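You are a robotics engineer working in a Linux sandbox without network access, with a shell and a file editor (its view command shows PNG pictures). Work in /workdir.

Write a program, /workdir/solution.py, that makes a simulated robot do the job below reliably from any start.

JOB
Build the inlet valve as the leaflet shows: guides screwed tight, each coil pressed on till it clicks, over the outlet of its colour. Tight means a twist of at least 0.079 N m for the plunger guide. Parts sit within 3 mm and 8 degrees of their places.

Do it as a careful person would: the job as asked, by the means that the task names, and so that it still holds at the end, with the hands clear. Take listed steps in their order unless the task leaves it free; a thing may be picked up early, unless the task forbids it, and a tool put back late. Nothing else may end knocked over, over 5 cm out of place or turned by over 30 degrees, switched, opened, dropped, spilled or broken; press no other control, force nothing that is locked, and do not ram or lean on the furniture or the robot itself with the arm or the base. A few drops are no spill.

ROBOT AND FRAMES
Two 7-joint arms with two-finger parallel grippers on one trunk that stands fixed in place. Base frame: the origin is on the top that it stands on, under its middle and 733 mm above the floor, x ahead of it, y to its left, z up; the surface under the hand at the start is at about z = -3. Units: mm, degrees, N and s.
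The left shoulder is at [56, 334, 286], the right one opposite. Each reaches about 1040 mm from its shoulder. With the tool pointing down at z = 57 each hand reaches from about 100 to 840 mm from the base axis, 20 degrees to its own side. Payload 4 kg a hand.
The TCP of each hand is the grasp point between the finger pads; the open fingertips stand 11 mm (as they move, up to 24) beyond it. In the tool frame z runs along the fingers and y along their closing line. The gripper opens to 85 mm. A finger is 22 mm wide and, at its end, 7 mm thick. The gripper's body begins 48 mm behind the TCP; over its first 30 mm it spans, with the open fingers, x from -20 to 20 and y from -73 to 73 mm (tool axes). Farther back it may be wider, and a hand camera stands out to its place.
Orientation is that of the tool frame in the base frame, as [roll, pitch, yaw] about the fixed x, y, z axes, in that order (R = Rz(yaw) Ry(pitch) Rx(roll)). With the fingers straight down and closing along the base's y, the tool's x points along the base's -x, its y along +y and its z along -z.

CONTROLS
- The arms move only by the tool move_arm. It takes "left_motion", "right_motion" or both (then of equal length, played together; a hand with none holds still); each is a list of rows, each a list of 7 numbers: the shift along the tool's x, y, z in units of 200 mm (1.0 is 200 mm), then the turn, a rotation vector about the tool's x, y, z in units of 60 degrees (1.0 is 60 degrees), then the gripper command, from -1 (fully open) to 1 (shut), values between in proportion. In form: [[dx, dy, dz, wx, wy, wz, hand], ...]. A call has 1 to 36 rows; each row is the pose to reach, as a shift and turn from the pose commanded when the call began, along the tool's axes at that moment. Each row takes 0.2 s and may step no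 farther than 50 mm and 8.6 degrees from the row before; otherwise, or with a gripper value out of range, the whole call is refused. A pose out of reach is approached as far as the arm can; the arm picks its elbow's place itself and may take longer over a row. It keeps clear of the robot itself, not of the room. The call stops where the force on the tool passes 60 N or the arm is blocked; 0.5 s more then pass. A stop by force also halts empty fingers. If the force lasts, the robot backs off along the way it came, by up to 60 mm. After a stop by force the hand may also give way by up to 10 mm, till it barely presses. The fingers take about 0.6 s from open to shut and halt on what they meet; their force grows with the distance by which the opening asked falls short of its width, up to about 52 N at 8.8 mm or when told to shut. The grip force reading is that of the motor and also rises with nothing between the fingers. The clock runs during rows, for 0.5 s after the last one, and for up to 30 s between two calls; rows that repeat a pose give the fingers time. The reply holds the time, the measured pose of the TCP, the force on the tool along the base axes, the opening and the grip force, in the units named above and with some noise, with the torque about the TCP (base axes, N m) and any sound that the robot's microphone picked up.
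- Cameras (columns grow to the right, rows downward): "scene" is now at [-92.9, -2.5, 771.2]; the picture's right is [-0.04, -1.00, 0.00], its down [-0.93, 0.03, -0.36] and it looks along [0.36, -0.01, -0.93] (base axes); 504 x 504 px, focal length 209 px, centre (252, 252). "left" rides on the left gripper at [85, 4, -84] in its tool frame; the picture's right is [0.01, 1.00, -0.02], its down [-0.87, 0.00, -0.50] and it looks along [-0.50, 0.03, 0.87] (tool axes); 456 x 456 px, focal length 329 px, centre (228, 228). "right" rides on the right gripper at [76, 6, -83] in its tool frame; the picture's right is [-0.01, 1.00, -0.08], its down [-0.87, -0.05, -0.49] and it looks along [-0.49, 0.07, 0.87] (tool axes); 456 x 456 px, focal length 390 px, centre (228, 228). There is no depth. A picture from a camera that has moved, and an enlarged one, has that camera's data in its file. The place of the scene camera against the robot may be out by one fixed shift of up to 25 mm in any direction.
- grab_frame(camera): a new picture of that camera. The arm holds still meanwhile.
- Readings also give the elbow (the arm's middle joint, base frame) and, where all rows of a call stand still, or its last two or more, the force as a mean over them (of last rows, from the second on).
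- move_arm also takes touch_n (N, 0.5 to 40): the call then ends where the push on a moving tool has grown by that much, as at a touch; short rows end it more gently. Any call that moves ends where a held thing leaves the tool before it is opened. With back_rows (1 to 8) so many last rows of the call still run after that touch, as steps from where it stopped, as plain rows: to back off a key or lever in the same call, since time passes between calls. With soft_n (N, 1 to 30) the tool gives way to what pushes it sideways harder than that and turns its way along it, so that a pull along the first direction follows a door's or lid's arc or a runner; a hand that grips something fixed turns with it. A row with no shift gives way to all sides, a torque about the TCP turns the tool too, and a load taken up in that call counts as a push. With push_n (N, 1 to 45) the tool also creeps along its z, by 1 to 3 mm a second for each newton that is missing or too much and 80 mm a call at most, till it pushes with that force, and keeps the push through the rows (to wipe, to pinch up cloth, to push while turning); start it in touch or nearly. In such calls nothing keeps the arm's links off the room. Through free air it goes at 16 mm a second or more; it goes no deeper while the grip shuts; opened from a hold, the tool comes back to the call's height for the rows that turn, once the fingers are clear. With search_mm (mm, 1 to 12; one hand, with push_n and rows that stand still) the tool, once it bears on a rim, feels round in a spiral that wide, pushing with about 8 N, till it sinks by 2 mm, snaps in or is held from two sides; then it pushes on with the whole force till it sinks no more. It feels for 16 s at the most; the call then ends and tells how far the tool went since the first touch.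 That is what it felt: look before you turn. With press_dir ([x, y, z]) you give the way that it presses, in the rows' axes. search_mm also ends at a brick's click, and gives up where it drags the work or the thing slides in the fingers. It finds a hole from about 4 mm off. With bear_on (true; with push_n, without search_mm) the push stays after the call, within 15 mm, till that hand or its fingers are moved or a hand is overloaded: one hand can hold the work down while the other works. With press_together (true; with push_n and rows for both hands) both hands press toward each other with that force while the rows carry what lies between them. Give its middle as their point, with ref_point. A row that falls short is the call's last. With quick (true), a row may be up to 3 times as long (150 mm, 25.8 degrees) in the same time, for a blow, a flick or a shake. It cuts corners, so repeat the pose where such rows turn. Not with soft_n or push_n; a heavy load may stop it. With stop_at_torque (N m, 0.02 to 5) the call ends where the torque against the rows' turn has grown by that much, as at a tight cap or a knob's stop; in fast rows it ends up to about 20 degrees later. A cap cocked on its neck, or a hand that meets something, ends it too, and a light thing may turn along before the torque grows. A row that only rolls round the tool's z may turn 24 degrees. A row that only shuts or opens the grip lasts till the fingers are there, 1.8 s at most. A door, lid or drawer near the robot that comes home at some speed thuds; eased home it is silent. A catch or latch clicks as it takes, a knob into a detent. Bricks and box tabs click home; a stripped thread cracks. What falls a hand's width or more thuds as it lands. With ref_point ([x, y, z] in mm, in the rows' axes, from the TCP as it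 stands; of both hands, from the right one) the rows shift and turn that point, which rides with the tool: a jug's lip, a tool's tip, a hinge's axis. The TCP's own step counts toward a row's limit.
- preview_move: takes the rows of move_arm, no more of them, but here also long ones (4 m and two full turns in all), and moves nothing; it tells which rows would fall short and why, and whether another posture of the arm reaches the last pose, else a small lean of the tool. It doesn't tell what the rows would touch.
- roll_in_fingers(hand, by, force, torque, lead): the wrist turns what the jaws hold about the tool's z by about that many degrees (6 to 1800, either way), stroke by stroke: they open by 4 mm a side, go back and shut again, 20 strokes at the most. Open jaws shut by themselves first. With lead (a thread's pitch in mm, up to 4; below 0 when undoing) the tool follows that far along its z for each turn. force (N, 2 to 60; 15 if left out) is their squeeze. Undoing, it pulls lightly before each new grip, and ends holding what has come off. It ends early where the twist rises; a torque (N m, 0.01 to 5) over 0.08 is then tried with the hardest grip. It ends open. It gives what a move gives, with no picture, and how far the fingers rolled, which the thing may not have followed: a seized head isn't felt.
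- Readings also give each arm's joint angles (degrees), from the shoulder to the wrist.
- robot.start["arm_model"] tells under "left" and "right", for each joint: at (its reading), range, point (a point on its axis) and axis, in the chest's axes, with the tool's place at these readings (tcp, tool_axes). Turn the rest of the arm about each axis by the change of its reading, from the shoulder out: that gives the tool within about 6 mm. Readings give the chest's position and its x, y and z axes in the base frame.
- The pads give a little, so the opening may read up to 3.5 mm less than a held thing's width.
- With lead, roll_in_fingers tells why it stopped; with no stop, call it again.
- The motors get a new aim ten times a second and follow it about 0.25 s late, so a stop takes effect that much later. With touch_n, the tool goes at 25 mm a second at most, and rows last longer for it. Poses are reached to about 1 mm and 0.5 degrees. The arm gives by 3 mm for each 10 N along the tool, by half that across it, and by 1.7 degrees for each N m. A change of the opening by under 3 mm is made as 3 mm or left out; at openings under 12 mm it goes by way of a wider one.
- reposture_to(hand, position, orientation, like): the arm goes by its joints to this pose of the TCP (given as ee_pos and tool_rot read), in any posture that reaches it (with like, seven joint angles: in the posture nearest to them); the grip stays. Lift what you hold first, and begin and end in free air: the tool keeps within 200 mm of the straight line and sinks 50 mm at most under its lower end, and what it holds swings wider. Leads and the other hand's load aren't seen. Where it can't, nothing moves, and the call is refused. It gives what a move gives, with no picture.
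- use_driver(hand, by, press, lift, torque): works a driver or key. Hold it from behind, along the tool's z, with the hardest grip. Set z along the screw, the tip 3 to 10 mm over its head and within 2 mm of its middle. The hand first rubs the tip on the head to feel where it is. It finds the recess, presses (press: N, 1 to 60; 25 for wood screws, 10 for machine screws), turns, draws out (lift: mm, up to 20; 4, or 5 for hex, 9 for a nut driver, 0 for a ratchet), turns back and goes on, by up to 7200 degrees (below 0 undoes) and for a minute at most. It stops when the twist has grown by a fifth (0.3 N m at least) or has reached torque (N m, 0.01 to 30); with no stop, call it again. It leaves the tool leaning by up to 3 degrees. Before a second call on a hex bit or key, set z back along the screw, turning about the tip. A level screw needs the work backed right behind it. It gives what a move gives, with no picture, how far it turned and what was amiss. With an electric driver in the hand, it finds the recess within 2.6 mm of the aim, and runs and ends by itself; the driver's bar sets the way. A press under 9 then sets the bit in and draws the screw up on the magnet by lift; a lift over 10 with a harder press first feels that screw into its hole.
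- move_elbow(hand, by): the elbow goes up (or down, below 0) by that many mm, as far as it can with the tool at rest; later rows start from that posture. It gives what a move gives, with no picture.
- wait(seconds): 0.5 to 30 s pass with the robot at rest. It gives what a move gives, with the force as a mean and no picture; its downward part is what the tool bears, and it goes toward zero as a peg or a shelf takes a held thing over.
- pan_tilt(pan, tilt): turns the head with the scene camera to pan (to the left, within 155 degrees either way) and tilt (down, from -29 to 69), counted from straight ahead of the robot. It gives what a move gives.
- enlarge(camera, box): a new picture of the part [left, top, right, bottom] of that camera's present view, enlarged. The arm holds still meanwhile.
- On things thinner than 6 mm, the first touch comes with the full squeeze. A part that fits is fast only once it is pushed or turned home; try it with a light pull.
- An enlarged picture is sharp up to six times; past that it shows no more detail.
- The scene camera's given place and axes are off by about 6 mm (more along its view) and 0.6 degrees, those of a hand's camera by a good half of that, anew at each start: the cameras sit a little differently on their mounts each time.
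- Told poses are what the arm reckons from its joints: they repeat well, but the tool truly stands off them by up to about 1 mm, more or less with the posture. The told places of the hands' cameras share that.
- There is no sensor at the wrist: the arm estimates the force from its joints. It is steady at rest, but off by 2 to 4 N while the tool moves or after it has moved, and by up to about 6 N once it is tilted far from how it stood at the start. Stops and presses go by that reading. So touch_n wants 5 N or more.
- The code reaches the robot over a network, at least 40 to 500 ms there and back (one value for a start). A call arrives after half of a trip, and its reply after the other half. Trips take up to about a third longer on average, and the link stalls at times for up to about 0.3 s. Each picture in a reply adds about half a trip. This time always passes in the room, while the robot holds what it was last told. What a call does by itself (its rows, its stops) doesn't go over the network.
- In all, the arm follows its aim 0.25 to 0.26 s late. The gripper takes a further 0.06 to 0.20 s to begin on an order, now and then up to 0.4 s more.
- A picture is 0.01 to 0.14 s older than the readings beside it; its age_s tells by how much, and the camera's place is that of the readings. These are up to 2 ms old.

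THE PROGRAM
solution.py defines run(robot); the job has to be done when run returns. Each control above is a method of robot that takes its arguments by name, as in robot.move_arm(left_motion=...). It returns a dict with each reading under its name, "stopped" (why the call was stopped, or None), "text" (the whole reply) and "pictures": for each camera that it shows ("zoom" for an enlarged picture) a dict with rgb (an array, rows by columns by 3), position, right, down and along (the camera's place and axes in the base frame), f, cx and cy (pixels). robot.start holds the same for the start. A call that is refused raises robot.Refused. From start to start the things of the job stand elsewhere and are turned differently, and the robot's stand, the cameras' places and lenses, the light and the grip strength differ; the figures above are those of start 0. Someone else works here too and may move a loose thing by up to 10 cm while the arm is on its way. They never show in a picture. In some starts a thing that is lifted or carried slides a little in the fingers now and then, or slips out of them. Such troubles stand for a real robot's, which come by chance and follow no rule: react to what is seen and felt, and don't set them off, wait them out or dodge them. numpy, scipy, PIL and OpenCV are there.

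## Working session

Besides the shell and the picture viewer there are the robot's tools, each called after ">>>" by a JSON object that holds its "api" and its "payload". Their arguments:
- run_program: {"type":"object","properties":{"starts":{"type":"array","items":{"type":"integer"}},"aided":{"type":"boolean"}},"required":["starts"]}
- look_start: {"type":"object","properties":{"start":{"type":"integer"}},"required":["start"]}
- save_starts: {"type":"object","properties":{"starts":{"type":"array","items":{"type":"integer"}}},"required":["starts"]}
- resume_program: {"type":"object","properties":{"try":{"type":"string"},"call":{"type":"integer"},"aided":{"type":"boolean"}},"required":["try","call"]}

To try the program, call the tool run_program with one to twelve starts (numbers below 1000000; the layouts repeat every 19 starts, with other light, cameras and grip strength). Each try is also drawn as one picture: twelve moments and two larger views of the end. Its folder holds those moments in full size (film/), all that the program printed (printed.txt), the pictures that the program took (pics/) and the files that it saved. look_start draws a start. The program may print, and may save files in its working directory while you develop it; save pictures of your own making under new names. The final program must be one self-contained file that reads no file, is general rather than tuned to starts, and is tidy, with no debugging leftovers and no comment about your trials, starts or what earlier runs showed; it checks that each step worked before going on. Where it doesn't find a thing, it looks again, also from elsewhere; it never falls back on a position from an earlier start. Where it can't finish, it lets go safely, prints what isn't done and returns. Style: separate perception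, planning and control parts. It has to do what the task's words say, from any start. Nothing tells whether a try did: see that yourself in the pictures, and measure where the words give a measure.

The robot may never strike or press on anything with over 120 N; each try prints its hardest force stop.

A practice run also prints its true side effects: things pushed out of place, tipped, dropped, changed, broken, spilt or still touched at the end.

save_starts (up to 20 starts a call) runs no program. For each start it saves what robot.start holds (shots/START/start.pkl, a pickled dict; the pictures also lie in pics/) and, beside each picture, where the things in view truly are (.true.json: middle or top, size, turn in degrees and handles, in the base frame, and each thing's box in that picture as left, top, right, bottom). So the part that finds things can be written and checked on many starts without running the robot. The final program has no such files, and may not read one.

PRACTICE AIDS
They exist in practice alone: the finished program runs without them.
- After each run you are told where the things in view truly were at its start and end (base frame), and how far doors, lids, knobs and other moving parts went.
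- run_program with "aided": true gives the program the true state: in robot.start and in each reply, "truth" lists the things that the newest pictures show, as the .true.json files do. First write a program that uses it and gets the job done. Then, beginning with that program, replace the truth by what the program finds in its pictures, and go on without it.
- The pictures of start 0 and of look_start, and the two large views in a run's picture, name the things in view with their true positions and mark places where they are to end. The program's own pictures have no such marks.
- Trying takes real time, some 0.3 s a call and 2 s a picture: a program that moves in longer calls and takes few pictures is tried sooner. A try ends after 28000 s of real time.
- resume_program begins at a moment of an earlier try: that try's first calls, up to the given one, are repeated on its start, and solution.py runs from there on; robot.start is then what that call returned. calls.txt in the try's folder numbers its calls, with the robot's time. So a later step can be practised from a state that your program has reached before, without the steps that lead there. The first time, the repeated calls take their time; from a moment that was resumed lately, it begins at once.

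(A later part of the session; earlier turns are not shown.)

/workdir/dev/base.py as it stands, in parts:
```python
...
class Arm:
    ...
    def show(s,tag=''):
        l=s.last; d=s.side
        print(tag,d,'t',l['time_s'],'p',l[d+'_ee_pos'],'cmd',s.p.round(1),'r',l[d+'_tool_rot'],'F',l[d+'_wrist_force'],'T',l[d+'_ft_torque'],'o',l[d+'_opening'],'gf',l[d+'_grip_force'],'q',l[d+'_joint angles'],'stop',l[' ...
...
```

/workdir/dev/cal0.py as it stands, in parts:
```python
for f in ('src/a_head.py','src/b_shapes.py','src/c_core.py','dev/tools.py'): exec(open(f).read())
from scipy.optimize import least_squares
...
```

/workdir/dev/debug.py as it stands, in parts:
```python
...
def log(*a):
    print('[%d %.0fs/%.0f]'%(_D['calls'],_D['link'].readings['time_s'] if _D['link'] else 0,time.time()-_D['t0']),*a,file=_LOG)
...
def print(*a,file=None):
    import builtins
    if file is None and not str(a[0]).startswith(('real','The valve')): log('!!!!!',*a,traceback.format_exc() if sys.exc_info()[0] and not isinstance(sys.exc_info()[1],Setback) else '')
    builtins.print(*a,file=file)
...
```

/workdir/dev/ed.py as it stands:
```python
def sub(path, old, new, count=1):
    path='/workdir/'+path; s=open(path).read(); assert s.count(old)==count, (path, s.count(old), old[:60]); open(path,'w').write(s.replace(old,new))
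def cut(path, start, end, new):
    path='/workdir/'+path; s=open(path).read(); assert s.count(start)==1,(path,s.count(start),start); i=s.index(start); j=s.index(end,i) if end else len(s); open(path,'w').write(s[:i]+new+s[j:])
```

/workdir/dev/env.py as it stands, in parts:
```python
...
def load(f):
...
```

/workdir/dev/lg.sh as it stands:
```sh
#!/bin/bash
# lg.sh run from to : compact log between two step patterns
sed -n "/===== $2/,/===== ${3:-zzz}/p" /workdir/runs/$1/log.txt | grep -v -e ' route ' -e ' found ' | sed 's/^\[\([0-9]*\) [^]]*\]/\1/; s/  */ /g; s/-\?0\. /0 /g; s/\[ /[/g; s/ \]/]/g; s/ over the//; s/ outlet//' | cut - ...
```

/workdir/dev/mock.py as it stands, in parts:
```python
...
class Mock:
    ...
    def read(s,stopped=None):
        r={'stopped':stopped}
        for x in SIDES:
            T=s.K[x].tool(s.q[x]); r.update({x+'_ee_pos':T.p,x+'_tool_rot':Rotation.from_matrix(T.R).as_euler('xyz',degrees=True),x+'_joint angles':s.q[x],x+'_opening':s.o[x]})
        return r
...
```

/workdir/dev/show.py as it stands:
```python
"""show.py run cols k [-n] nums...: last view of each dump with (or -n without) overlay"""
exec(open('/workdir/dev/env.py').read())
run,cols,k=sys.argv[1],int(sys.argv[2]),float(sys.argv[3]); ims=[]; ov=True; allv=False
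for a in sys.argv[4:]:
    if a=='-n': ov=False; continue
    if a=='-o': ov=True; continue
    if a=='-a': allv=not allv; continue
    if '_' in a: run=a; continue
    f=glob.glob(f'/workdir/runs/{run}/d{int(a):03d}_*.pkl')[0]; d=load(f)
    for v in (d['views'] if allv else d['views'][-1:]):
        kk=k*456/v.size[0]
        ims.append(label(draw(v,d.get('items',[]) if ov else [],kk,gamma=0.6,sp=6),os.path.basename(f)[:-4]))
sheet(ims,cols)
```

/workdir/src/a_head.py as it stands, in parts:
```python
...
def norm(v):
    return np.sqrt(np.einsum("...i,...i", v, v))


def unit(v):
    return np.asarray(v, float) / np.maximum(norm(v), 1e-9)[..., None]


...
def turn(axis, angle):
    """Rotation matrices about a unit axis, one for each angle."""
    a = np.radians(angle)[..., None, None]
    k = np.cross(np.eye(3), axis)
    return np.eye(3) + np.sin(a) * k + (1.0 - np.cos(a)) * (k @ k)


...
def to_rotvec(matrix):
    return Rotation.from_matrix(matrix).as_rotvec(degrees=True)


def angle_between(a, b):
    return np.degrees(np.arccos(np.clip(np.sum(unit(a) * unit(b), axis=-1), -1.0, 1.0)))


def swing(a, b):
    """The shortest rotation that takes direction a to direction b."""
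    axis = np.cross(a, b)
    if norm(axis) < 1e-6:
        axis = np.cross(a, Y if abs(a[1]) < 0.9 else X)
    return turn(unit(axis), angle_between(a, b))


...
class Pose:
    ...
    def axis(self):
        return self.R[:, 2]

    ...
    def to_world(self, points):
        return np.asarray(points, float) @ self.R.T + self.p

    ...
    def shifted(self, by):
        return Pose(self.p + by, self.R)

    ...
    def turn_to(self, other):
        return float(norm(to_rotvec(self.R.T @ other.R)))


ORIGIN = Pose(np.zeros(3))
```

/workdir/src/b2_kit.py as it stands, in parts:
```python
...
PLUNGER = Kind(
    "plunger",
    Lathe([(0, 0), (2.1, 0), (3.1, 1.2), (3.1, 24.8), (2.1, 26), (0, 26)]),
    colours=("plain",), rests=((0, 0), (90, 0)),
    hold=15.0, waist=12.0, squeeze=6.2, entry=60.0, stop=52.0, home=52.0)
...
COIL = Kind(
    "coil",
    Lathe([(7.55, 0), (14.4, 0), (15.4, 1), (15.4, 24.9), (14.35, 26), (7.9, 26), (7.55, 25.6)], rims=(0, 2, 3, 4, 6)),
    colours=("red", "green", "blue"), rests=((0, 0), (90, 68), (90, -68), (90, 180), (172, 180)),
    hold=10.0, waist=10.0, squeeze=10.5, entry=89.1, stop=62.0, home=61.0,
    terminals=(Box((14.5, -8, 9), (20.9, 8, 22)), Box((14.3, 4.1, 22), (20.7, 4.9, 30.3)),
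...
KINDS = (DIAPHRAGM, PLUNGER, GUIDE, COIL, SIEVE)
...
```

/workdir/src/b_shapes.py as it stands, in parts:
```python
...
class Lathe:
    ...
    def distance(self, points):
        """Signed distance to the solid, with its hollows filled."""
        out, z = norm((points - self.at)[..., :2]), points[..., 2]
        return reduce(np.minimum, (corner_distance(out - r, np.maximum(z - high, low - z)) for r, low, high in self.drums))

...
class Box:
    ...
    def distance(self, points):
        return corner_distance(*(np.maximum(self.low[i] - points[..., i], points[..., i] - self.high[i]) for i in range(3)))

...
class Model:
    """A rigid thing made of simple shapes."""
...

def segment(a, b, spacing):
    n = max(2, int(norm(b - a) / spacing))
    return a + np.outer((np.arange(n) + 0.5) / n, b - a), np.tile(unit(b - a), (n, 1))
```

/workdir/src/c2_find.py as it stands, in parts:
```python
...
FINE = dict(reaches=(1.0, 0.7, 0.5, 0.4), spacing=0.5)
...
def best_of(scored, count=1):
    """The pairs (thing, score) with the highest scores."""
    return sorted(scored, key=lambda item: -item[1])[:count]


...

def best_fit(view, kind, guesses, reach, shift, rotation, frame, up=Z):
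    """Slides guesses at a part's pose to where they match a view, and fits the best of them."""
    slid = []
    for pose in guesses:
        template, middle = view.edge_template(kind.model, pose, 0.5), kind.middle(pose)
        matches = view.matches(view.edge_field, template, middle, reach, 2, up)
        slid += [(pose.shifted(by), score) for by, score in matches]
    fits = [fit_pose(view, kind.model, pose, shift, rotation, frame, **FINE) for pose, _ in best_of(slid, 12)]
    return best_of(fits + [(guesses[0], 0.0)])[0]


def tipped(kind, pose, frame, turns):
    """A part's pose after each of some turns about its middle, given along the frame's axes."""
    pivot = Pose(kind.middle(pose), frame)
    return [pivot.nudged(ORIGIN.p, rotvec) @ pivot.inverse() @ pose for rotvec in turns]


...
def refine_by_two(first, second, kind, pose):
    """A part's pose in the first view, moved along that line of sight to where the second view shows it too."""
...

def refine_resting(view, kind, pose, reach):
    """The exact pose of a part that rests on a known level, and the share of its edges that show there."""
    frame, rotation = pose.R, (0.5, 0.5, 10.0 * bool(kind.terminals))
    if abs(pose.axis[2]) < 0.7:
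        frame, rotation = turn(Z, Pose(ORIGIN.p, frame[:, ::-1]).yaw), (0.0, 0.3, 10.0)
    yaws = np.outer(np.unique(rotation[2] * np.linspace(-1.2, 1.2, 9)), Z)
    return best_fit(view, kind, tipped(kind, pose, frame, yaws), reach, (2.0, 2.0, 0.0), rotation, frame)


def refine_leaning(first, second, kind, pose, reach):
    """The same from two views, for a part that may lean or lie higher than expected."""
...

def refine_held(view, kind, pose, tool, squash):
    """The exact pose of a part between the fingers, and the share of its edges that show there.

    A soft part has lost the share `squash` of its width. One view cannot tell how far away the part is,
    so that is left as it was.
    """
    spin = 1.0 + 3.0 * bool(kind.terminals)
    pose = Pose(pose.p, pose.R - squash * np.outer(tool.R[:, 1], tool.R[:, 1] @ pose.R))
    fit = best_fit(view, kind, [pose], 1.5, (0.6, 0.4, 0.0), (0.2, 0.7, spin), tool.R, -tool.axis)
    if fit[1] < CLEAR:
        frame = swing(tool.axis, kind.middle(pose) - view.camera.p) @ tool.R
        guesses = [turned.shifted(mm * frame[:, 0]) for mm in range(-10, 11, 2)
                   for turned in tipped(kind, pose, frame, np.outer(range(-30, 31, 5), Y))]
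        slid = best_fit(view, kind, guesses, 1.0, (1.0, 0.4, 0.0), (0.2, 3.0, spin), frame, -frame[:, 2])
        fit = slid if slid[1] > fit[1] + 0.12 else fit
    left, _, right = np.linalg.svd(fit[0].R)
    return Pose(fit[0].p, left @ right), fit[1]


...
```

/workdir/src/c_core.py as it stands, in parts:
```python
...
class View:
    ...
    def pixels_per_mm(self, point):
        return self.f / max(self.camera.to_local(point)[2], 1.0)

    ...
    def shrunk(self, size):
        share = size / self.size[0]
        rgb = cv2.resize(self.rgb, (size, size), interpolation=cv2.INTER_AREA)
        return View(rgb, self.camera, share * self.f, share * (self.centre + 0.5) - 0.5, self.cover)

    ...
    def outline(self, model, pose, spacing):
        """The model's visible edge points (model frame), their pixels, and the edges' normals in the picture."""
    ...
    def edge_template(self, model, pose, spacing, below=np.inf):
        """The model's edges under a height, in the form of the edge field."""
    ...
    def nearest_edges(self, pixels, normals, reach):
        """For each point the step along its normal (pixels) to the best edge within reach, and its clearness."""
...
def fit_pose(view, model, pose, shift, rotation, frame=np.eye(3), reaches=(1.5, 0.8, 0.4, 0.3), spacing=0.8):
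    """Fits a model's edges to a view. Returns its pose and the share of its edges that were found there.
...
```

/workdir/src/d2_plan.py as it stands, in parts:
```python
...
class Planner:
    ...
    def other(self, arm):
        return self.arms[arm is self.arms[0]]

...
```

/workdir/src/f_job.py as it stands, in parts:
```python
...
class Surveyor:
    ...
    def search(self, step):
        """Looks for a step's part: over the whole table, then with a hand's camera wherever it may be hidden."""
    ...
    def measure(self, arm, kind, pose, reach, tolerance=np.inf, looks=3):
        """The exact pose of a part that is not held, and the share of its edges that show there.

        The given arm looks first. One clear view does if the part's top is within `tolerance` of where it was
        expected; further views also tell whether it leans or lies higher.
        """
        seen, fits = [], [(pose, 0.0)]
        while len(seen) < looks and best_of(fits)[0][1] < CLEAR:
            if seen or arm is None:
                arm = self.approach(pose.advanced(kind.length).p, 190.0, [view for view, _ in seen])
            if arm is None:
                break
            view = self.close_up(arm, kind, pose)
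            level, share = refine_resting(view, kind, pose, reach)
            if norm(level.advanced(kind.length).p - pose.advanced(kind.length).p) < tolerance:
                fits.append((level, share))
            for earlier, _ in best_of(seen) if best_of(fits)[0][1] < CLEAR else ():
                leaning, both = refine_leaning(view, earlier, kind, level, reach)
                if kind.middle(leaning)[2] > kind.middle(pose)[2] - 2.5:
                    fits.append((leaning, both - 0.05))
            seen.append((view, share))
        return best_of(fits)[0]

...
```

View /workdir/dev/m.png

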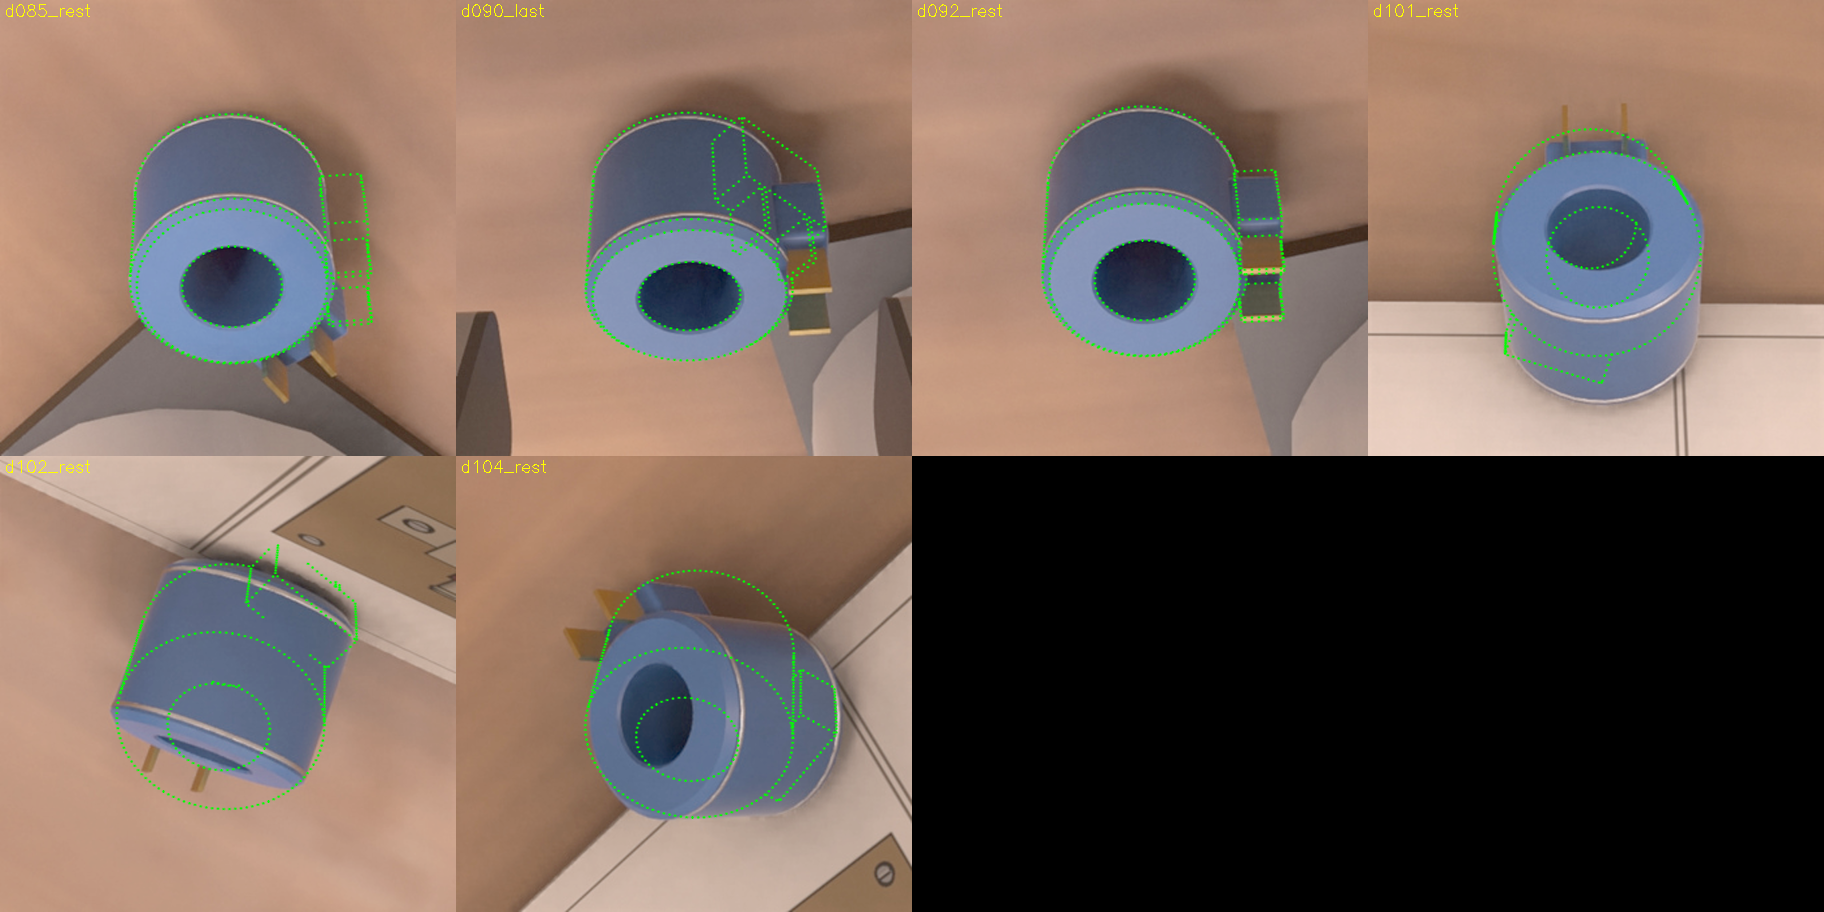

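```bash
cd /workdir; grep "=====" runs/035_start13/log.txt | cut -c1-60 | head -5; W=170 bash dev/lg.sh 035_start13 "diaphragm over the green" "plunger" | awk 'NR<8 || NR%4==0' | head -32;  grep " found " runs/035_start13/log.txt | sed -n '1p' | cut -c1-520
```

```text
[95 168s/104] ===== diaphragm over the red outlet
[122 205s/141] ===== diaphragm over the blue outlet
[148 238s/167] ===== diaphragm over the green outlet
[223 352s/263] ===== plunger over the red outlet
[250 384s/287] ===== plunger over the blue outlet
148 ===== diaphragm green
164 go right [257. 162. 167.] tilt 0 yaw 140 cost 0.0/1.1 open 85.0 q [68 37 0 81 0 62 -108]
171 go right [230 -451. 167.] tilt 15 yaw 140 cost 0.6/1.6 open 85.0 q [-37 11 0 127 -1 57 -2]
174 go right [131. -477. 20.] tilt 30 yaw 120 cost 8.6/9.7 open 25.6 q [-62 30 0 119 1 62 1]
178 rest diap 0.83 d [0.2 -0.6 0] rot [0 0 0.] ERR [0.3 -0.3 -0.1] tilt 0/0 d030_rest
178 go right [130 -478. 20.] tilt 30 yaw 120 cost 8.6/9.6 open 25.6 q [-62 30 0 119 1 62 1]
183 last diap 0.82 d [0 0.2 0] rot [0.1 0.1 0] ERR [0.3 -0.1 -0.1] tilt 0/0 d031_last
186 took right diaphragm o 6.8 gf 42.8 grip [5.77 -0.29 6.46]
197 go right [360 45. 23.] tilt 0 yaw -30 cost 0.0/0.4 open 25.6 q [51 34 0 94 0 52 99]
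210 took right diaphragm o 7.3 gf 25.6 grip [0.31 -0.22 8.58]
220 move_arm r [229.9, -113.7, 69.9] F [0.9, -0.6, -0.2] o 7.3 touch []
223 ===== plunger red
[94 158s/101] found p(230,235)0.83 p(223,106)0.76 p(232,129)0.72 p(233,174)0.71 p(227,214)0.69 cr(270,-209)1.00 g/103(324,259)0.96 cg(148,54)0.93 g/103(245,352)1.05 cb(115,-140)0.98 g/103(173,219)0.90 s(93,239)1.10 d(365,130)1.08 d(337,0)1.09 p/90(171,-20)0.36 p(171,-408)0.39 p(171,411)0.38 d015_find
```

```bash
cd /workdir; python3 dev/st.py 035 | grep -v "route" | cut -c1-150 | awk '/035_start12/{s=1} /035_start13/{s=0} !s' | head -50; grep -h "snap" runs/035_*/log.txt | cut -c1-130 | head -20
```

```text
## 035_start10
203 held plun 0.61 d [0.7 0.1 -0. ] rot [0. -0.1 -0. ] ERR [-0.6 -0.4 1.7] tilt 1/0 d037_held
209 held plun 0.51 d [-1.2 0.6 -0. ] rot [-0. -0.1 -0. ] ERR [-0.7 0.3 1.6] tilt 0/0 d039_held
248 held plun 0.46 d [-0.7 0.7 0. ] rot [0. -0.1 -0. ] ERR [-0.5 0.1 1.9] tilt 0/0 d049_held
259 held plun 0.49 d [-0.1 0.5 -0. ] rot [0. -0. -0.] ERR [-0.5 -0.6 1.9] tilt 0/0 d052_held
264 held plun 0.59 d [-0.3 0.4 -0. ] rot [-0. 0.4 0. ] ERR [-0.8 0.1 1.8] tilt 1/0 d053_held
270 held plun 0.46 d [-0.5 -0.3 -0. ] rot [-0. -0.1 0. ] ERR [-1.1 -0.6 2.6] tilt 1/1 d055_held
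281 rest plun 0.27 d [0.7 -0.5 0. ] rot [0. -0. -0.] ERR [-12.6 -61.5 0. ] tilt 0/0 d060_rest
284 rest plun 0.06 d [1.4 1.8 -0. ] rot [0. -0. -0.] ERR [-11.9 -59.2 0. ] tilt 0/0 d061_rest
284 two plun 0.36 d [-4. -4.1 -15.9] rot [-0.1 0.3 -0.1] ERR [-10.5 -66.3 -15.9] tilt 0/20 d062_two
289 rest plun 0.09 d [5.4 -3.5 -0. ] rot [-0. 0. 0.] ERR [-8. -64.5 0. ] tilt 0/0 d063_rest
289 two plun 0.29 d [-2.8 4.7 -16. ] rot [0.2 -0. -0. ] ERR [-8.6 -61.5 -16. ] tilt 0/19 d064_two
605 move_arm l [334.4, -101.1, 113.0] F [-1.1, -1.7, -0.6] o 18.5 stopped in row 5 (left hand): the held thing left the tool; the commanded pose is no
## 035_start11
198 held plun 0.58 d [-1.2 -0. -0. ] rot [0. -0.1 -0. ] ERR [-1.2 0.1 1.4] tilt 0/0 d036_held
305 held guid 0.71 d [0.1 -0. 0. ] rot [-0. -0. -0.] ERR [-0.6 -0. 1.8] tilt 0/0 d061_held
310 move_arm r {'push_n': 8.0, 'search_mm': 2.5} [263.0, 36.4, 94.5] F [2.1, -11.2, 8.0] o 14.4 {'the right tool went since the first touch': [-0.1, 0
## 035_start13
255 rest plun 0.20 d [-1.5 1.7 -0. ] rot [0.1 0.1 -0. ] ERR [6. 6.1 -0.1] tilt 0/0 d044_rest
259 rest plun 0.31 d [0.3 0.4 0. ] rot [0. 0.1 0. ] ERR [-2.8 -9. -0.1] tilt 0/0 d046_rest
262 rest plun 0.13 d [0.5 0.1 0. ] rot [-0.1 -0. -0. ] ERR [-2.6 -9.3 -0.1] tilt 0/0 d047_rest
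262 two plun 0.42 d [-0.5 -0.3 -0.7] rot [-0. 1.3 -0. ] ERR [2.5 -0.7 -0.8] tilt 0/13 d048_two
265 rest plun 0.08 d [0.1 2.1 -0. ] rot [-0.1 0.1 0. ] ERR [-3. -7.3 -0.1] tilt 0/0 d049_rest
292 rest plun 0.09 d [5.7 1.1 0. ] rot [0. -0. 0.] ERR [9.4 -16.2 -0.1] tilt 0/0 d056_rest
296 rest plun 0.29 d [0.1 0.2 -0. ] rot [-0. -0. 0.] ERR [12.9 -121.6 -0. ] tilt 0/0 d058_rest
299 rest plun 0.13 d [2.1 -0.9 0. ] rot [-0. 0.1 -0. ] ERR [14.9 -122.7 -0. ] tilt 0/0 d059_rest
299 two plun 0.14 d [-2.6 5.8 -16.2] rot [0. 0.3 0.1] ERR [6.4 -122.5 -16.2] tilt 0/26 d060_two
304 rest plun 0.17 d [-5. 2.2 -0. ] rot [0.1 -0.1 0. ] ERR [7.8 -119.6 -0. ] tilt 0/0 d061_rest
304 two plun 0.20 d [0.4 -0.5 -2.3] rot [-0.4 -0.7 0.2] ERR [2. -121.9 -2.3] tilt 0/20 d062_two
331 rest plun 0.24 d [-1.1 -2.9 0. ] rot [0. 0. -0.] ERR [8.8 -110.8 -0.1] tilt 0/0 d066_rest
642 held guid 0.41 d [0.2 0.1 0. ] rot [-0. 1.9 -0. ] ERR [0.8 0.7 -0.1] tilt 50/48 d119_held
663 held guid 0.36 d [0.2 -0.1 0. ] rot [-0.3 -0. 0. ] ERR [0.6 -0.4 -0.6] tilt 1/0 d121_held
664 preview right hand would fall short: row 1 (row 1: the arm would meet the robot's body; short by 345.0 mm and 52.0 degrees; another posture of the
733 move_arm l {'push_n': 8.0, 'search_mm': 2.5} [229.5, -113.9, 87.2] F [8.1, -0.3, 2.6] o 14.3 {'the left tool went since the first touch': [-0.4, 0
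872 move_arm l [230.0, -113.7, 108.5] F [-2.5, -0.3, -3.5] o 18.9 stopped in row 7 (left hand): the held thing left the tool; the commanded pose is no
## 035_start14
265 held plun 0.73 d [0.4 0.1 -0. ] rot [-0. 0.2 0. ] ERR [-1.3 -0.2 1.6] tilt 1/0 d051_held
279 rest plun 0.22 d [0.3 0. -0. ] rot [-0. 0. 0.] ERR [-13.1 48.3 -0.5] tilt 0/1 d056_rest
282 rest plun 0.19 d [-0.8 4.7 0. ] rot [-0.3 -0.1 0. ] ERR [-14.2 52.9 -0.5] tilt 0/1 d057_rest
282 two plun 0.29 d [-0.6 0. -1.8] rot [0.1 0.3 -0.1] ERR [-9.5 63.3 -2.3] tilt 0/21 d058_two
287 rest plun 0.34 d [2.1 4. 0. ] rot [-0. -0. 0.] ERR [-11.3 52.2 -0.5] tilt 0/1 d059_rest
287 two plun 0.22 d [-0.1 1.3 -2.8] rot [0.8 0.3 0.1] ERR [-12.2 58.2 -3.3] tilt 0/25 d060_two
463 move_arm l {'push_n': 8.0, 'search_mm': 2.5} [315.1, -49.7, 96.8] F [8.0, 1.6, 8.7] o 13.9 {'the left tool went since the first touch': [-0.9, 0.1
## 035_start15
176 move_arm l {'push_n': 8.0, 'search_mm': 2.5} [342.2, -61.7, 67.9] F [1.4, 2.4, -0.7] o 5.6 stopped in row 5 (left hand): it sank and bears again, 
248 rest plun 0.22 d [0.1 -0.1 0. ] rot [-0. 0. 0.] ERR [-6.7 50.1 0.2] tilt 0/0 d047_rest
251 rest plun 0.17 d [-1.7 4.8 -0. ] rot [0. 0. 0.] ERR [-8.5 55. 0.2] tilt 0/0 d048_rest
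251 two plun 0.23 d [-5.2 2.1 -13.9] rot [0. -0.4 -0.1] ERR [-10.5 62.7 -13.7] tilt 0/22 d049_two
254 rest plun 0.14 d [0.5 -5.2 -0. ] rot [-0. -0. -0.] ERR [-6.3 45.1 0.2] tilt 0/0 d050_rest
254 two plun 0.14 d [-1.7 7.5 -12.1] rot [-0. -0. -0.] ERR [-7.5 46.5 -11.9] tilt 0/26 d051_two
[525 953s/701]   move_arm l  [355.2, 1.7, 107.4] F [-4.8, 2.4, 18.9] o 17.1  {'heard': 'snap'} []
[563 1009s/744]   move_arm l  [345.0, -50.1, 107.5] F [-4.2, 6.3, 23.6] o 17.5  {'heard': 'snap'} []
[604 1075s/799]   move_arm l  [334.1, -101.1, 107.4] F [-4.9, 7.7, 26.9] o 16.1  {'heard': 'snap'} []
[460 934s/657]   move_arm l  [262.4, 37.0, 110.2] F [-3.5, 6.5, 27.2] o 18.1  {'heard': 'snap'} []
[499 1001s/707]   move_arm l  [264.2, -15.7, 109.9] F [-2.5, 4.1, 18.7] o 18.1  {'heard': 'snap'} []
[538 1073s/765]   move_arm l  [266.3, -67.9, 110.1] F [-3.4, 4.4, 17.5] o 18.1  {'heard': 'snap'} []
[495 1080s/750]   move_arm l  [273.0, 100.7, 107.5] F [-8.4, 7.8, 46.3] o 18.4  {'heard': 'snap'} []
[776 1494s/1097]   move_arm l  [231.7, -9.5, 102.4] F [-6.2, 11.4, 45.6] o 18.4  {'heard': 'snap'} []
[818 1563s/1152]   move_arm l  [230.7, -61.3, 102.6] F [-5.1, 9.3, 35.0] o 18.1  {'heard': 'snap'} []
[871 1660s/1217]   move_arm l  [230.2, -114.0, 102.7] F [-6.7, 18.5, 44.1] o 17.3  {'heard': 'snap'} []
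[503 915s/675]   move_arm l  [294.4, 52.0, 111.0] F [-0.9, 3.9, 28.1] o 18.5  {'heard': 'snap'} []
[541 976s/728]   move_arm l  [304.0, 0.6, 111.0] F [-2.3, 5.9, 25.8] o 18.5  {'heard': 'snap'} []
[585 1052s/785]   move_arm r  [314.9, -48.7, 111.2] F [-6.5, -6.9, 31.2] o 14.4  {'heard': 'snap'} []
[489 1071s/737]   move_arm l  [321.4, 42.8, 101.5] F [-4.3, 8.0, 39.6] o 17.9  {'heard': 'snap'} []
[530 1144s/795]   move_arm l  [330.7, -8.5, 101.7] F [-7.5, 8.4, 42.4] o 17.9  {'heard': 'snap'} []
[571 1220s/862]   move_arm l  [339.6, -59.8, 101.5] F [-7.1, 10.1, 41.2] o 18.5  {'heard': 'snap'} []
```

```bash
cd /workdir; W=170 bash dev/lg.sh 035_start10 "plunger over the red" "guide" | grep -v " go \| last \| took " | head -48; python3 dev/show.py 035_start10 4 0.8 060 037 049 055 035_start13 044 058 035_start14 056 035_start15 047
```

```text
173 ===== plunger red
178 rest plun 0.73 d [0.1 0 0] rot [0.5 -0.3 0] ERR [-0.7 0.6 0] tilt 0/0 d032_rest
192 held plun 0.56 d [-0.8 -0.6 0] rot [0 0.3 0] ERR [-0.8 -0.7 0.2] tilt 1/0 d034_held
194 sock diap 0.75 d [-0.5 0.3 0] rot [0 0 0.] ERR [-0.3 -0.5 0] tilt 0/0 d035_sock
194 place [0.32 0.01 0]
198 held plun 0.52 d [1.5 0.1 0] rot [0 0 -0.] ERR [0.4 0 -0.1] tilt 1/0 d036_held
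203 held plun 0.61 d [0.7 0.1 0] rot [0 -0.1 0] ERR [-0.6 -0.4 1.7] tilt 1/0 d037_held
205 sock diap 0.74 d [-0.7 -0.2 0] rot [0.1 -0.1 0] ERR [-0.9 0.1 0] tilt 0/0 d038_sock
205 place [0.76 -0.46 -0.01]
209 held plun 0.51 d [-1.2 0.6 0] rot [0 -0.1 0] ERR [-0.7 0.3 1.6] tilt 0/0 d039_held
212 seat plun 0.72 d [-0.8 -0.2 0] rot [0 0 -0.] ERR [0.2 0.2 0] tilt 0/0 d040_seat
212 examined plunger red 52.0000053583062
212 ===== plunger blue
217 rest plun 0.74 d [0.3 0.1 0] rot [0.5 -0.3 0] ERR [-0.7 0.5 0] tilt 0/0 d042_rest
231 held plun 0.54 d [-0.2 -0.2 0] rot [0 0 0.] ERR [0.4 0.1 0.4] tilt 1/0 d044_held
233 sock diap 0.73 d [-0.1 0.3 0] rot [0 0.1 0] ERR [-0.4 0.4 0] tilt 0/0 d045_sock
233 place [0.07 -0.11 0]
237 held plun 0.50 d [0.3 -0.3 0] rot [0 0 0.] ERR [-0.2 -0.3 0.4] tilt 0/0 d046_held
242 held plun 0.59 d [0.1 -0.4 0] rot [0 0.5 0] ERR [-0.2 -0.4 1.3] tilt 1/0 d047_held
244 sock diap 0.76 d [-0.3 -0.1 0] rot [0 0 0.] ERR [0.3 0.4 0] tilt 0/0 d048_sock
244 place [0.14 -0.35 0]
248 held plun 0.46 d [-0.7 0.7 0] rot [0 -0.1 0] ERR [-0.5 0.1 1.9] tilt 0/0 d049_held
253 held plun 0.56 d [-0.7 0 0] rot [0 0.2 0] ERR [-0.4 -0.2 1.3] tilt 1/0 d050_held
255 sock diap 0.78 d [-0.4 0.1 0] rot [-0.1 -0.1 0] ERR [0 0.5 0] tilt 0/0 d051_sock
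255 place [0.25 -0.57 -0.01]
259 held plun 0.49 d [-0.1 0.5 0] rot [0 0 -0.] ERR [-0.5 -0.6 1.9] tilt 0/0 d052_held
264 held plun 0.59 d [-0.3 0.4 0] rot [0 0.4 0] ERR [-0.8 0.1 1.8] tilt 1/0 d053_held
266 sock diap 0.78 d [-0.6 0.2 0] rot [-0.1 -0.1 0] ERR [0.2 0.6 0] tilt 0/0 d054_sock
266 place [0.31 -0.34 -0.01]
270 held plun 0.46 d [-0.5 -0.3 0] rot [0 -0.1 0] ERR [-1.1 -0.6 2.6] tilt 1/1 d055_held
273 seat plun 0.66 d [-0.8 0.3 0] rot [0 0 0.] ERR [-0.2 -0.2 0] tilt 0/0 d056_seat
277 seat plun 0.72 d [-1. 0.3 0] rot [0 0.1 0] ERR [-0.4 -0.3 0] tilt 0/0 d057_seat
277 two plun 0.70 d [0.3 -0.1 -0.1] rot [-0.4 -0.9 0] ERR [-0.2 -0.4 -0.1] tilt 0/0 d058_two
277 examined plunger blue 51.863294488395404
277 ===== plunger green
281 rest plun 0.27 d [0.7 -0.5 0] rot [0 0 -0.] ERR [-12.6 -61.5 0] tilt 0/0 d060_rest
284 rest plun 0.06 d [1.4 1.8 0] rot [0 0 -0.] ERR [-11.9 -59.2 0] tilt 0/0 d061_rest
284 two plun 0.36 d [-4. -4.1 -15.9] rot [-0.1 0.3 -0.1] ERR [-10.5 -66.3 -15.9] tilt 0/20 d062_two
289 rest plun 0.09 d [5.4 -3.5 0] rot [0 0 0.] ERR [-8. -64.5 0] tilt 0/0 d063_rest
289 two plun 0.29 d [-2.8 4.7 -16.] rot [0.2 0 0] ERR [-8.6 -61.5 -16.] tilt 0/19 d064_two
310 rest plun 0.72 d [0 0.1 0] rot [0.8 0 0] ERR [0.1 0.4 0] tilt 0/0 d067_rest
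326 held plun 0.68 d [-0.4 -0.6 0] rot [0 0.1 0] ERR [-0.1 0.2 -0.1] tilt 0/0 d069_held
328 sock diap 0.77 d [0.2 -0.4 0] rot [0 0 -0.] ERR [-0.5 0 0] tilt 0/0 d070_sock
328 place [-0.12 -0.45 0]
332 held plun 0.58 d [-0.5 0.1 0] rot [0 -0.1 0] ERR [-0.4 0 0.5] tilt 0/0 d071_held
335 seat plun 0.76 d [0.3 -0.4 0] rot [0 0 -0.] ERR [-0.3 0.1 0] tilt 0/0 d072_seat
335 examined plunger green 52.00000422153385
335 ===== guide red
```

View /workdir/dev/m.png

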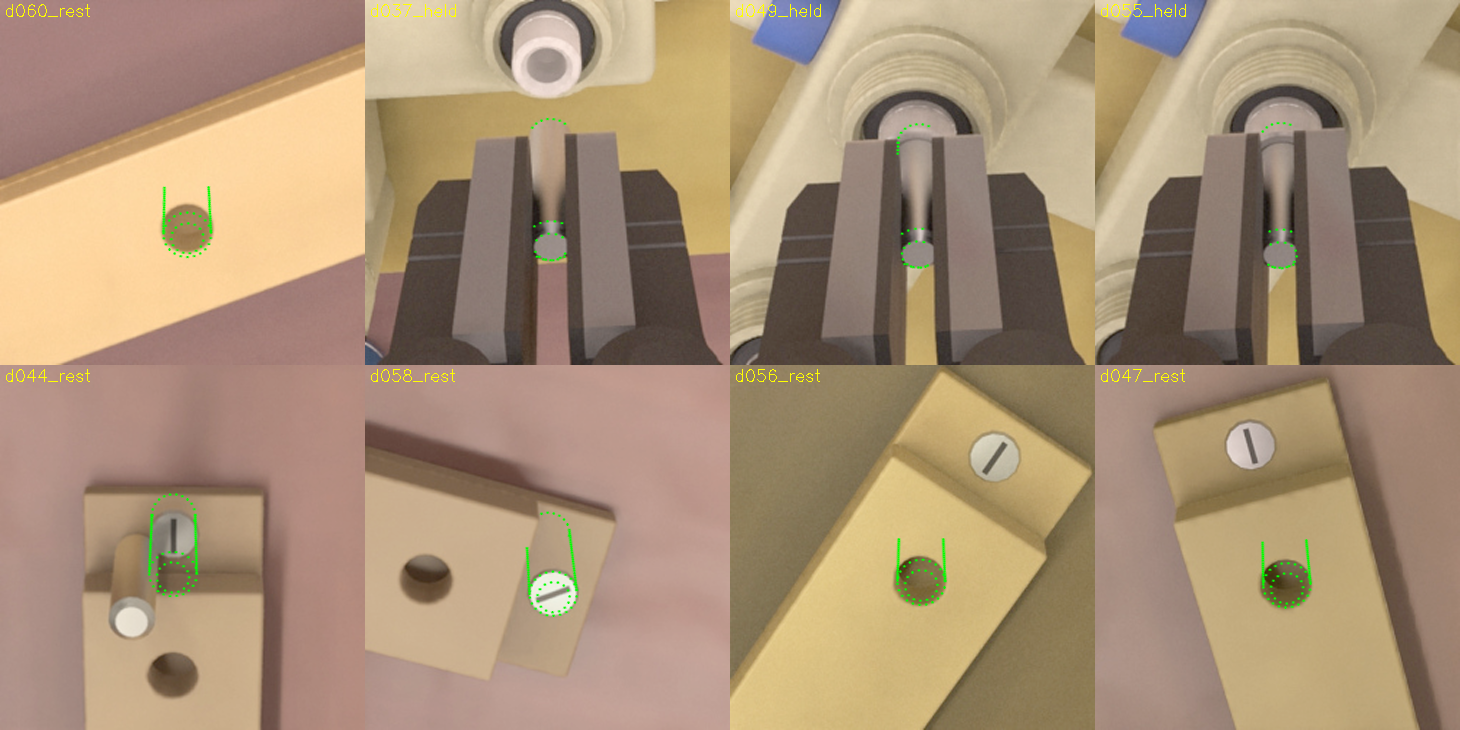

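```bash
cd /workdir; cat > /tmp/e5.py <<'EOF'
exec(open('dev/ed.py').read())
F='src/c2_find.py'
cut(F,'def best_fit(view, kind','def tipped(','''def slid(view, model, guesses, reach, up, count):
    """The best of some guesses at a model's pose, each slid across `up` to where it matches a view."""
    scored = []
    for pose in guesses:
        middle = pose.to_world(model.middle)
        template = view.edge_template(model, pose, 2.5 / view.pixels_per_mm(middle))
        matches = view.matches(view.edge_field, template, middle, reach, 2, up)
        scored += [(pose.shifted(by), score) for by, score in matches]
    return [pose for pose, _ in best_of(scored, count)]


def best_fit(view, kind, guesses, reach, shift, rotation, frame, up=Z):
    """Slides guesses at a part's pose to where they match a view, and fits the best of them."""
    fits = [fit_pose(view, kind.model, pose, shift, rotation, frame, **FINE)
            for pose in slid(view, kind.model, guesses, reach, up, 12)]
    return best_of(fits + [(guesses[0], 0.0)])[0]


''')
cut(F,'def refine_resting(view','def refine_held(','''def refine_spin(view, kind, pose):
    """A coil's pose, turned about its own axis to where its terminals show."""
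    guesses = [pose @ Pose(ORIGIN.p, turn(Z, spin)) for spin in range(0, 360, 5)]
    return best_fit(view, kind, guesses, 0.3, ORIGIN.p, (0.0, 0.0, 5.0), pose.R, unit(view.camera.p - pose.p))


def refine_resting(view, kind, pose, reach):
    """The exact pose of a part that rests on a known level, and the share of its edges that show there."""
    frame, rotation = pose.R, (0.5, 0.5, 10.0 * bool(kind.terminals))
    if abs(pose.axis[2]) < 0.95:
        frame, rotation = turn(Z, Pose(ORIGIN.p, frame[:, ::-1]).yaw), (0.0, 0.3, 10.0)
    yaws = np.outer(np.unique(rotation[2] * np.linspace(-1.2, 1.2, 9)), Z)
    fit = best_fit(view, kind, tipped(kind, pose, frame, yaws), reach, (2.0, 2.0, 0.0), rotation, frame)
    spun = refine_spin(view, kind, fit[0]) if kind.terminals else fit
    return spun if spun[1] > fit[1] + 0.03 else fit


def refine_freely(first, second, kind, pose):
    """The same from two views, for a part that may be turned any way and lie higher than expected."""
    body, up = Model(kind.body), unit(first.camera.p - kind.middle(pose))
    guesses = tipped(kind, pose, ORIGIN.R, [to_rotvec(swing(pose.axis, axis)) for axis in (pose.axis, *sphere(400))])
    fits = [fit_pose(first, body, guess, (3, 3, 6), (8, 8, 8), swing(Z, up), (2.0, 1.2, 0.7, 0.5, 0.4), 0.5)
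            for guess in slid(first.shrunk(first.size[0] // 3), body, guesses, 12.0, up, 30)]
    results = []
    for _ in range(3):
        for pose, share in best_of(fits):
            fits = [fit for fit in fits if angle_between(fit[0].axis, pose.axis) > 10.0]
            if kind.terminals:
                ways_up = tipped(kind, pose, pose.R, (ORIGIN.p, 180.0 * X))
                pose, share = best_of(refine_spin(first, kind, way) for way in ways_up)[0]
            pose, other_share = refine_by_two(first, second, kind, pose)
            results.append((pose, min(share, other_share)))
    return best_of(results + [(guesses[0], 0.0)])[0]


''')
sub('src/b_shapes.py','def segment(a, b','''def sphere(n):
    """Directions spread evenly all around."""
    z, a = np.linspace(-1, 1, n), np.arange(n) * np.pi * (3.0 - np.sqrt(5.0))
    return np.column_stack([np.sqrt(1 - z * z) * np.cos(a), np.sqrt(1 - z * z) * np.sin(a), z])


def segment(a, b''')
sub('src/f_job.py','refine_leaning(view, earlier, kind, level, reach)','refine_freely(view, earlier, kind, pose)')
EOF
python3 /tmp/e5.py; cat > dev/t_free.py <<'EOF'
exec(open('/workdir/dev/env.py').read())
L=lambda r,n:load(glob.glob(f'/workdir/runs/{r}/d{n:03d}_*.pkl')[0])
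ims=[]
for n in (85,86,88,90):
    d=L('035_start12',n); t=time.time(); p,s=refine_resting(d['views'][0],COIL,d['guess'],5.); print(n,'%.2f yaw %.0f %.1fs'%(s,p.yaw,time.time()-t))
for a,b in ((102,101),(104,101),(104,102),(101,102)):
    A,B=L('035_start12',a),L('035_start12',b); t=time.time()
    p,s=refine_freely(A['views'][0],B['views'][0],COIL,A['guess']); print(a,b,'%.2f'%s,COIL.middle(p),angle_between(p.axis,Z).round(),p.R[:,0],'%.1fs'%(time.time()-t))
EOF
python3 dev/t_free.py
```

```text
85 0.63 yaw -65 1.9s
86 0.67 yaw -99 1.9s
88 0.72 yaw -101 1.8s
90 0.72 yaw -100 1.8s
102 101 0.66 [ 445.86 -230.31   16.96] 124.0 [-0.55  0.18 -0.81] 11.3s
104 101 0.74 [ 446.76 -231.06   15.01] 122.0 [-0.39 -0.69 -0.62] 11.3s
104 102 0.63 [ 445.77 -229.8    16.36] 122.0 [-0.38 -0.69 -0.61] 11.3s
101 102 0.65 [ 446.27 -230.31   15.88] 124.0 [-0.55 -0.21 -0.81] 12.0s
```

```bash
cd /workdir; cat > /tmp/e6.py <<'EOF'
exec(open('dev/ed.py').read())
F='src/c2_find.py'
cut(F,'def refine_spin(view','def refine_resting(','''def find_terminals(views, kind, poses):
    """The one of some poses of a coil, spun about its axis, in which most of its terminals' edges show."""
    def support(view, pose):
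        points, pixels, normals = view.outline(kind.model, pose, 0.7)
        own = kind.body.distance(points) > 0.3
        reach = 0.5 * view.pixels_per_mm(pose.p)
        return np.sum(view.nearest_edges(pixels[own], normals[own], reach)[1] - 0.4) if own.any() else 0.0

    spun = [(pose @ Pose(ORIGIN.p, turn(Z, spin)), 8.0 * (spin == 0)) for pose in poses for spin in range(0, 360, 3)]
    return best_of((pose, head_start + sum(support(view, pose) for view in views)) for pose, head_start in spun)[0][0]


''')
cut(F,'    fit = best_fit(view, kind, tipped(kind, pose, frame, yaws)','def refine_held(','''    pose, share = best_fit(view, kind, tipped(kind, pose, frame, yaws), reach, (2.0, 2.0, 0.0), rotation, frame)
    if kind.terminals and (spun := find_terminals([view], kind, [pose])).turn_to(pose) > 1.0:
        return fit_pose(view, kind.model, spun, (2.0, 2.0, 0.0), rotation, frame, **FINE)
    return pose, share


def refine_freely(first, second, kind, pose):
    """The same from two views, for a part that may be turned any way and lie higher than expected."""
    plain, up = replace(kind, terminals=()), unit(first.camera.p - kind.middle(pose))
    guesses = tipped(kind, pose, ORIGIN.R, [to_rotvec(swing(pose.axis, axis)) for axis in (pose.axis, *sphere(400))])
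    fits = [fit_pose(first, plain.model, guess, (3, 3, 6), (8, 8, 8), swing(Z, up), (2.0, 1.2, 0.7, 0.5, 0.4), 0.5)
            for guess in slid(first.shrunk(first.size[0] // 3), plain.model, guesses, 12.0, up, 30)]
    unlike = []
    for fit in best_of(fits, len(fits)):
        unlike += [fit] * all(angle_between(fit[0].axis, other.axis) > 10.0 for other, _ in unlike)
    both = [(*refine_by_two(first, second, plain, fit), share) for fit, share in unlike[:3]]
    pose, share = best_of([(fit, min(shares)) for fit, *shares in both] + [(pose, 0.0)])[0]
    if kind.terminals:
        pose = find_terminals((first, second), kind, tipped(kind, pose, pose.R, (ORIGIN.p, 180.0 * X)))
    return pose, share


''')
EOF
python3 /tmp/e6.py; python3 dev/t_free.py; cat > dev/t_free2.py <<'EOF'
exec(open('/workdir/dev/env.py').read())
import re
rng=np.random.default_rng(1)
for run in sys.argv[1:]:
  for l in open(f'/workdir/runs/{run}/log.txt'):
    m=re.search(r'\] two (\w+) ([\d.]+) .* (d\d+_two)',l)
    if not m or (m[1]=='guid' and rng.random()<.6): continue
    d=load(f'/workdir/runs/{run}/{m[3]}.pkl'); k=[k for k in KINDS if k.name[:4]==m[1]][0]; T=d['items'][0][1]
    g=tipped(k,T,np.eye(3),[rng.normal(size=3)*90])[0].shifted(rng.normal(size=3)*3); t=time.time()
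    p,s=refine_freely(*d['views'][::-1],k,g); a=angle_between(p.axis,T.axis)
    print(run[4:],m[3][:4],m[1],m[2],'-> %.2f d %.1f a %.0f %.0fs'%(s,norm(k.middle(p)-k.middle(T)),min(a,180-a) if k is PLUNGER else a,time.time()-t),flush=True)
EOF
(timeout 500 python3 dev/t_free2.py 035_start10 035_start13 032_start7 032_start4 > /tmp/h1 2>&1 &  timeout 500 python3 dev/t_free2.py 035_start14 035_start15 032_start8 032_start2 032_start5 > /tmp/h2 2>&1; wait); cat /tmp/h1 /tmp/h2
```

```text
85 0.73 yaw -100 1.4s
86 0.66 yaw -99 1.4s
88 0.70 yaw -101 1.3s
90 0.68 yaw -99 1.3s
102 101 0.66 [ 445.97 -230.33   15.78] 55.0 [-0.57 -0.03 -0.82] 6.8s
104 101 0.85 [ 446.67 -231.08   15.08] 57.0 [-0.54  0.02 -0.84] 6.9s
104 102 0.66 [ 445.75 -229.92   16.15] 57.0 [-0.54 -0.02 -0.84] 6.6s
101 102 0.68 [ 446.07 -230.22   16.13] 57.0 [-0.55 -0.02 -0.84] 6.6s
start10 d058 plun 0.70 -> 0.65 d 1.3 a 2 3s
start10 d062 plun 0.36 -> 0.38 d 10.4 a 47 2s
start10 d064 plun 0.29 -> 0.35 d 9.1 a 37 2s
start10 d091 guid 0.66 -> 0.65 d 0.0 a 0 4s
start13 d048 plun 0.42 -> 0.72 d 2.7 a 13 2s
start13 d050 plun 0.72 -> 0.73 d 0.6 a 3 2s
start13 d060 plun 0.14 -> 0.20 d 12.6 a 80 2s
start13 d062 plun 0.20 -> 0.45 d 21.4 a 31 2s
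start13 d112 guid 0.68 -> 0.66 d 0.1 a 0 4s
start13 d128 guid 0.75 -> 0.73 d 0.5 a 0 4s
start7 d051 plun 0.69 -> 0.42 d 1.8 a 6 3s
start7 d064 guid 0.68 -> 0.66 d 0.1 a 0 4s
start7 d093 siev 0.59 -> 0.54 d 0.4 a 0 4s
start4 d062 guid 0.77 -> 0.70 d 0.5 a 0 4s
start4 d069 guid 0.63 -> 0.68 d 0.1 a 0 4s
start4 d076 guid 0.72 -> 0.69 d 0.1 a 0 4s
start4 d088 coil 0.71 -> 0.67 d 0.2 a 1 6s
start14 d035 diap 0.88 -> 0.85 d 0.1 a 0 3s
start14 d058 plun 0.29 -> 0.26 d 10.8 a 62 3s
start14 d060 plun 0.22 -> 0.48 d 5.9 a 85 2s
start14 d087 guid 0.64 -> 0.42 d 0.2 a 1 4s
start15 d049 plun 0.23 -> 0.38 d 9.9 a 40 2s
start15 d051 plun 0.14 -> 0.23 d 15.1 a 83 2s
start15 d063 guid 0.65 -> 0.63 d 0.0 a 0 4s
start15 d070 guid 0.76 -> 0.74 d 0.2 a 1 4s
start15 d103 siev 0.90 -> 0.90 d 0.1 a 0 4s
start8 d046 plun 0.83 -> 0.20 d 8.5 a 36 3s
start8 d062 plun 0.73 -> 0.69 d 2.2 a 3 3s
start8 d078 guid 0.62 -> 0.61 d 0.4 a 0 4s
start2 d022 diap 0.82 -> 0.76 d 5.5 a 163 3s
start2 d043 plun 0.76 -> 0.74 d 1.5 a 2 3s
start2 d069 guid 0.68 -> 0.66 d 0.3 a 0 4s
start2 d076 guid 0.69 -> 0.68 d 0.1 a 0 4s
start5 d068 guid 0.62 -> 0.57 d 0.5 a 1 4s
```

```bash
cd /workdir; W=150 bash dev/lg.sh 032_start5 "coil over the red" "coil over the [bg]" | sed -n '6,26p'; grep -n "tilt" src/*.py | grep -v "b2_kit" | cut -c1-170
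```

```text
441 took right coil o 30.0 gf 55.1 grip [-0.33 0.32 10.64]
443 move_arm r [517.8, -57.0, 133.5] F [-1.0, -0.2, 1.0] o 20.0 stopped in row 4 (right hand): the held thing left the tool; the commanded pose is now
443 !!!!! coil red: the coil slipped out of the fingers
459 ===== coil red
459 go right [520 -52. 24.] tilt 0 yaw -120 cost 0.0/0.9 open 44.8 q [31 40 0 82 0 58 29]
466 rest coil 0.76 d [-0.3 -0.1 0.1] rot [-0.9 0.5 1.4] ERR [-0.6 -0.4 -0.1] tilt 0/1 d080_rest
466 go right [520 -51. 25.] tilt 1 yaw -119 cost 0.0/0.0 open 44.8 q [31 41 0 80 1 60 29]
471 last coil 0.74 d [-0.1 0 0] rot [0.3 -0.2 0.1] ERR [-0.7 -0.4 -0.2] tilt 0/1 d081_last
474 took right coil o 30.0 gf 54.7 grip [0.46 -0.29 10.11]
476 go right [385. 105. 86.] tilt 0 yaw 175 cost 0.0/0.6 open 38.8 q [53 38 0 78 0 64 -58]
480 held coil 0.62 d [-0.2 0.2 0] rot [-0.1 0.3 -0.5] ERR [-0.1 0.2 0.7] tilt 1/0 d082_held
481 place [0.17 0.35 0]
484 move_arm r [386.0, 105.0, 87.0] F [0.3, 1.1, 3.0] o 30.0 touch []
485 move_arm r {'push_n': 25.0} [386.4, 105.3, 86.8] F [-4.3, -4.1, 24.7] o 30.0 []
486 move_arm r {'push_n': 45.0} [385.9, 104.6, 85.7] F [-9.2, -9.9, 44.6] o 30.0 {'heard': 'snap'} []
486 let go o 30.0 at [-0.25 52.05 61.42]
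490 seat coil 0.74 d [0 -0.3 0] rot [-0.2 0.1 0] ERR [0 -0.4 -0.2] tilt 0/0 d083_seat
490 examined coil red 61.00426787971784
490 ===== coil blue
src/c2_find.py:13:    """A loose part as it was last seen; `tilt` names the face that it rests on."""
src/c2_find.py:17:    tilt: float
src/c2_find.py:197:            for tilt, spin in kind.rests:
src/c2_find.py:198:                for yaw in range(0, 360, 15) if tilt % 180 or kind.terminals else (0,):
src/c2_find.py:199:                    pose = kind.resting(*aim[:2], level, yaw, tilt, spin)
src/c2_find.py:201:                        score -= 0.05 * (tilt > 135)
src/c2_find.py:203:                            yield Part(kind, colour, pose.shifted(shift), tilt, score), score
src/c2_find.py:372:            (part.kind, part.tilt) == (other.kind, other.tilt) and norm(part.middle - other.middle) < 10.0
src/d2_plan.py:75:    if part.tilt == 0 or part.tilt > 135:
src/d2_plan.py:76:        return end_grasps(part.kind, part.pose, by_foot=part.tilt > 0)
src/d2_plan.py:88:    rests = (part.pose.R if part.tilt else ORIGIN.R, 0.0), (DOWN @ held.grip.R, 10.0)
src/f_job.py:39:                self.link.call("pan_tilt", pan=head[0], tilt=head[1])
src/f_job.py:294:            if arm.held.part.tilt and abs(arm.held.grip.axis[1]) < 0.5:
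src/f_job.py:406:        self._grip(plan, replace(giver.held.part, pose=pose, tilt=0.0), ORIGIN.p)
```

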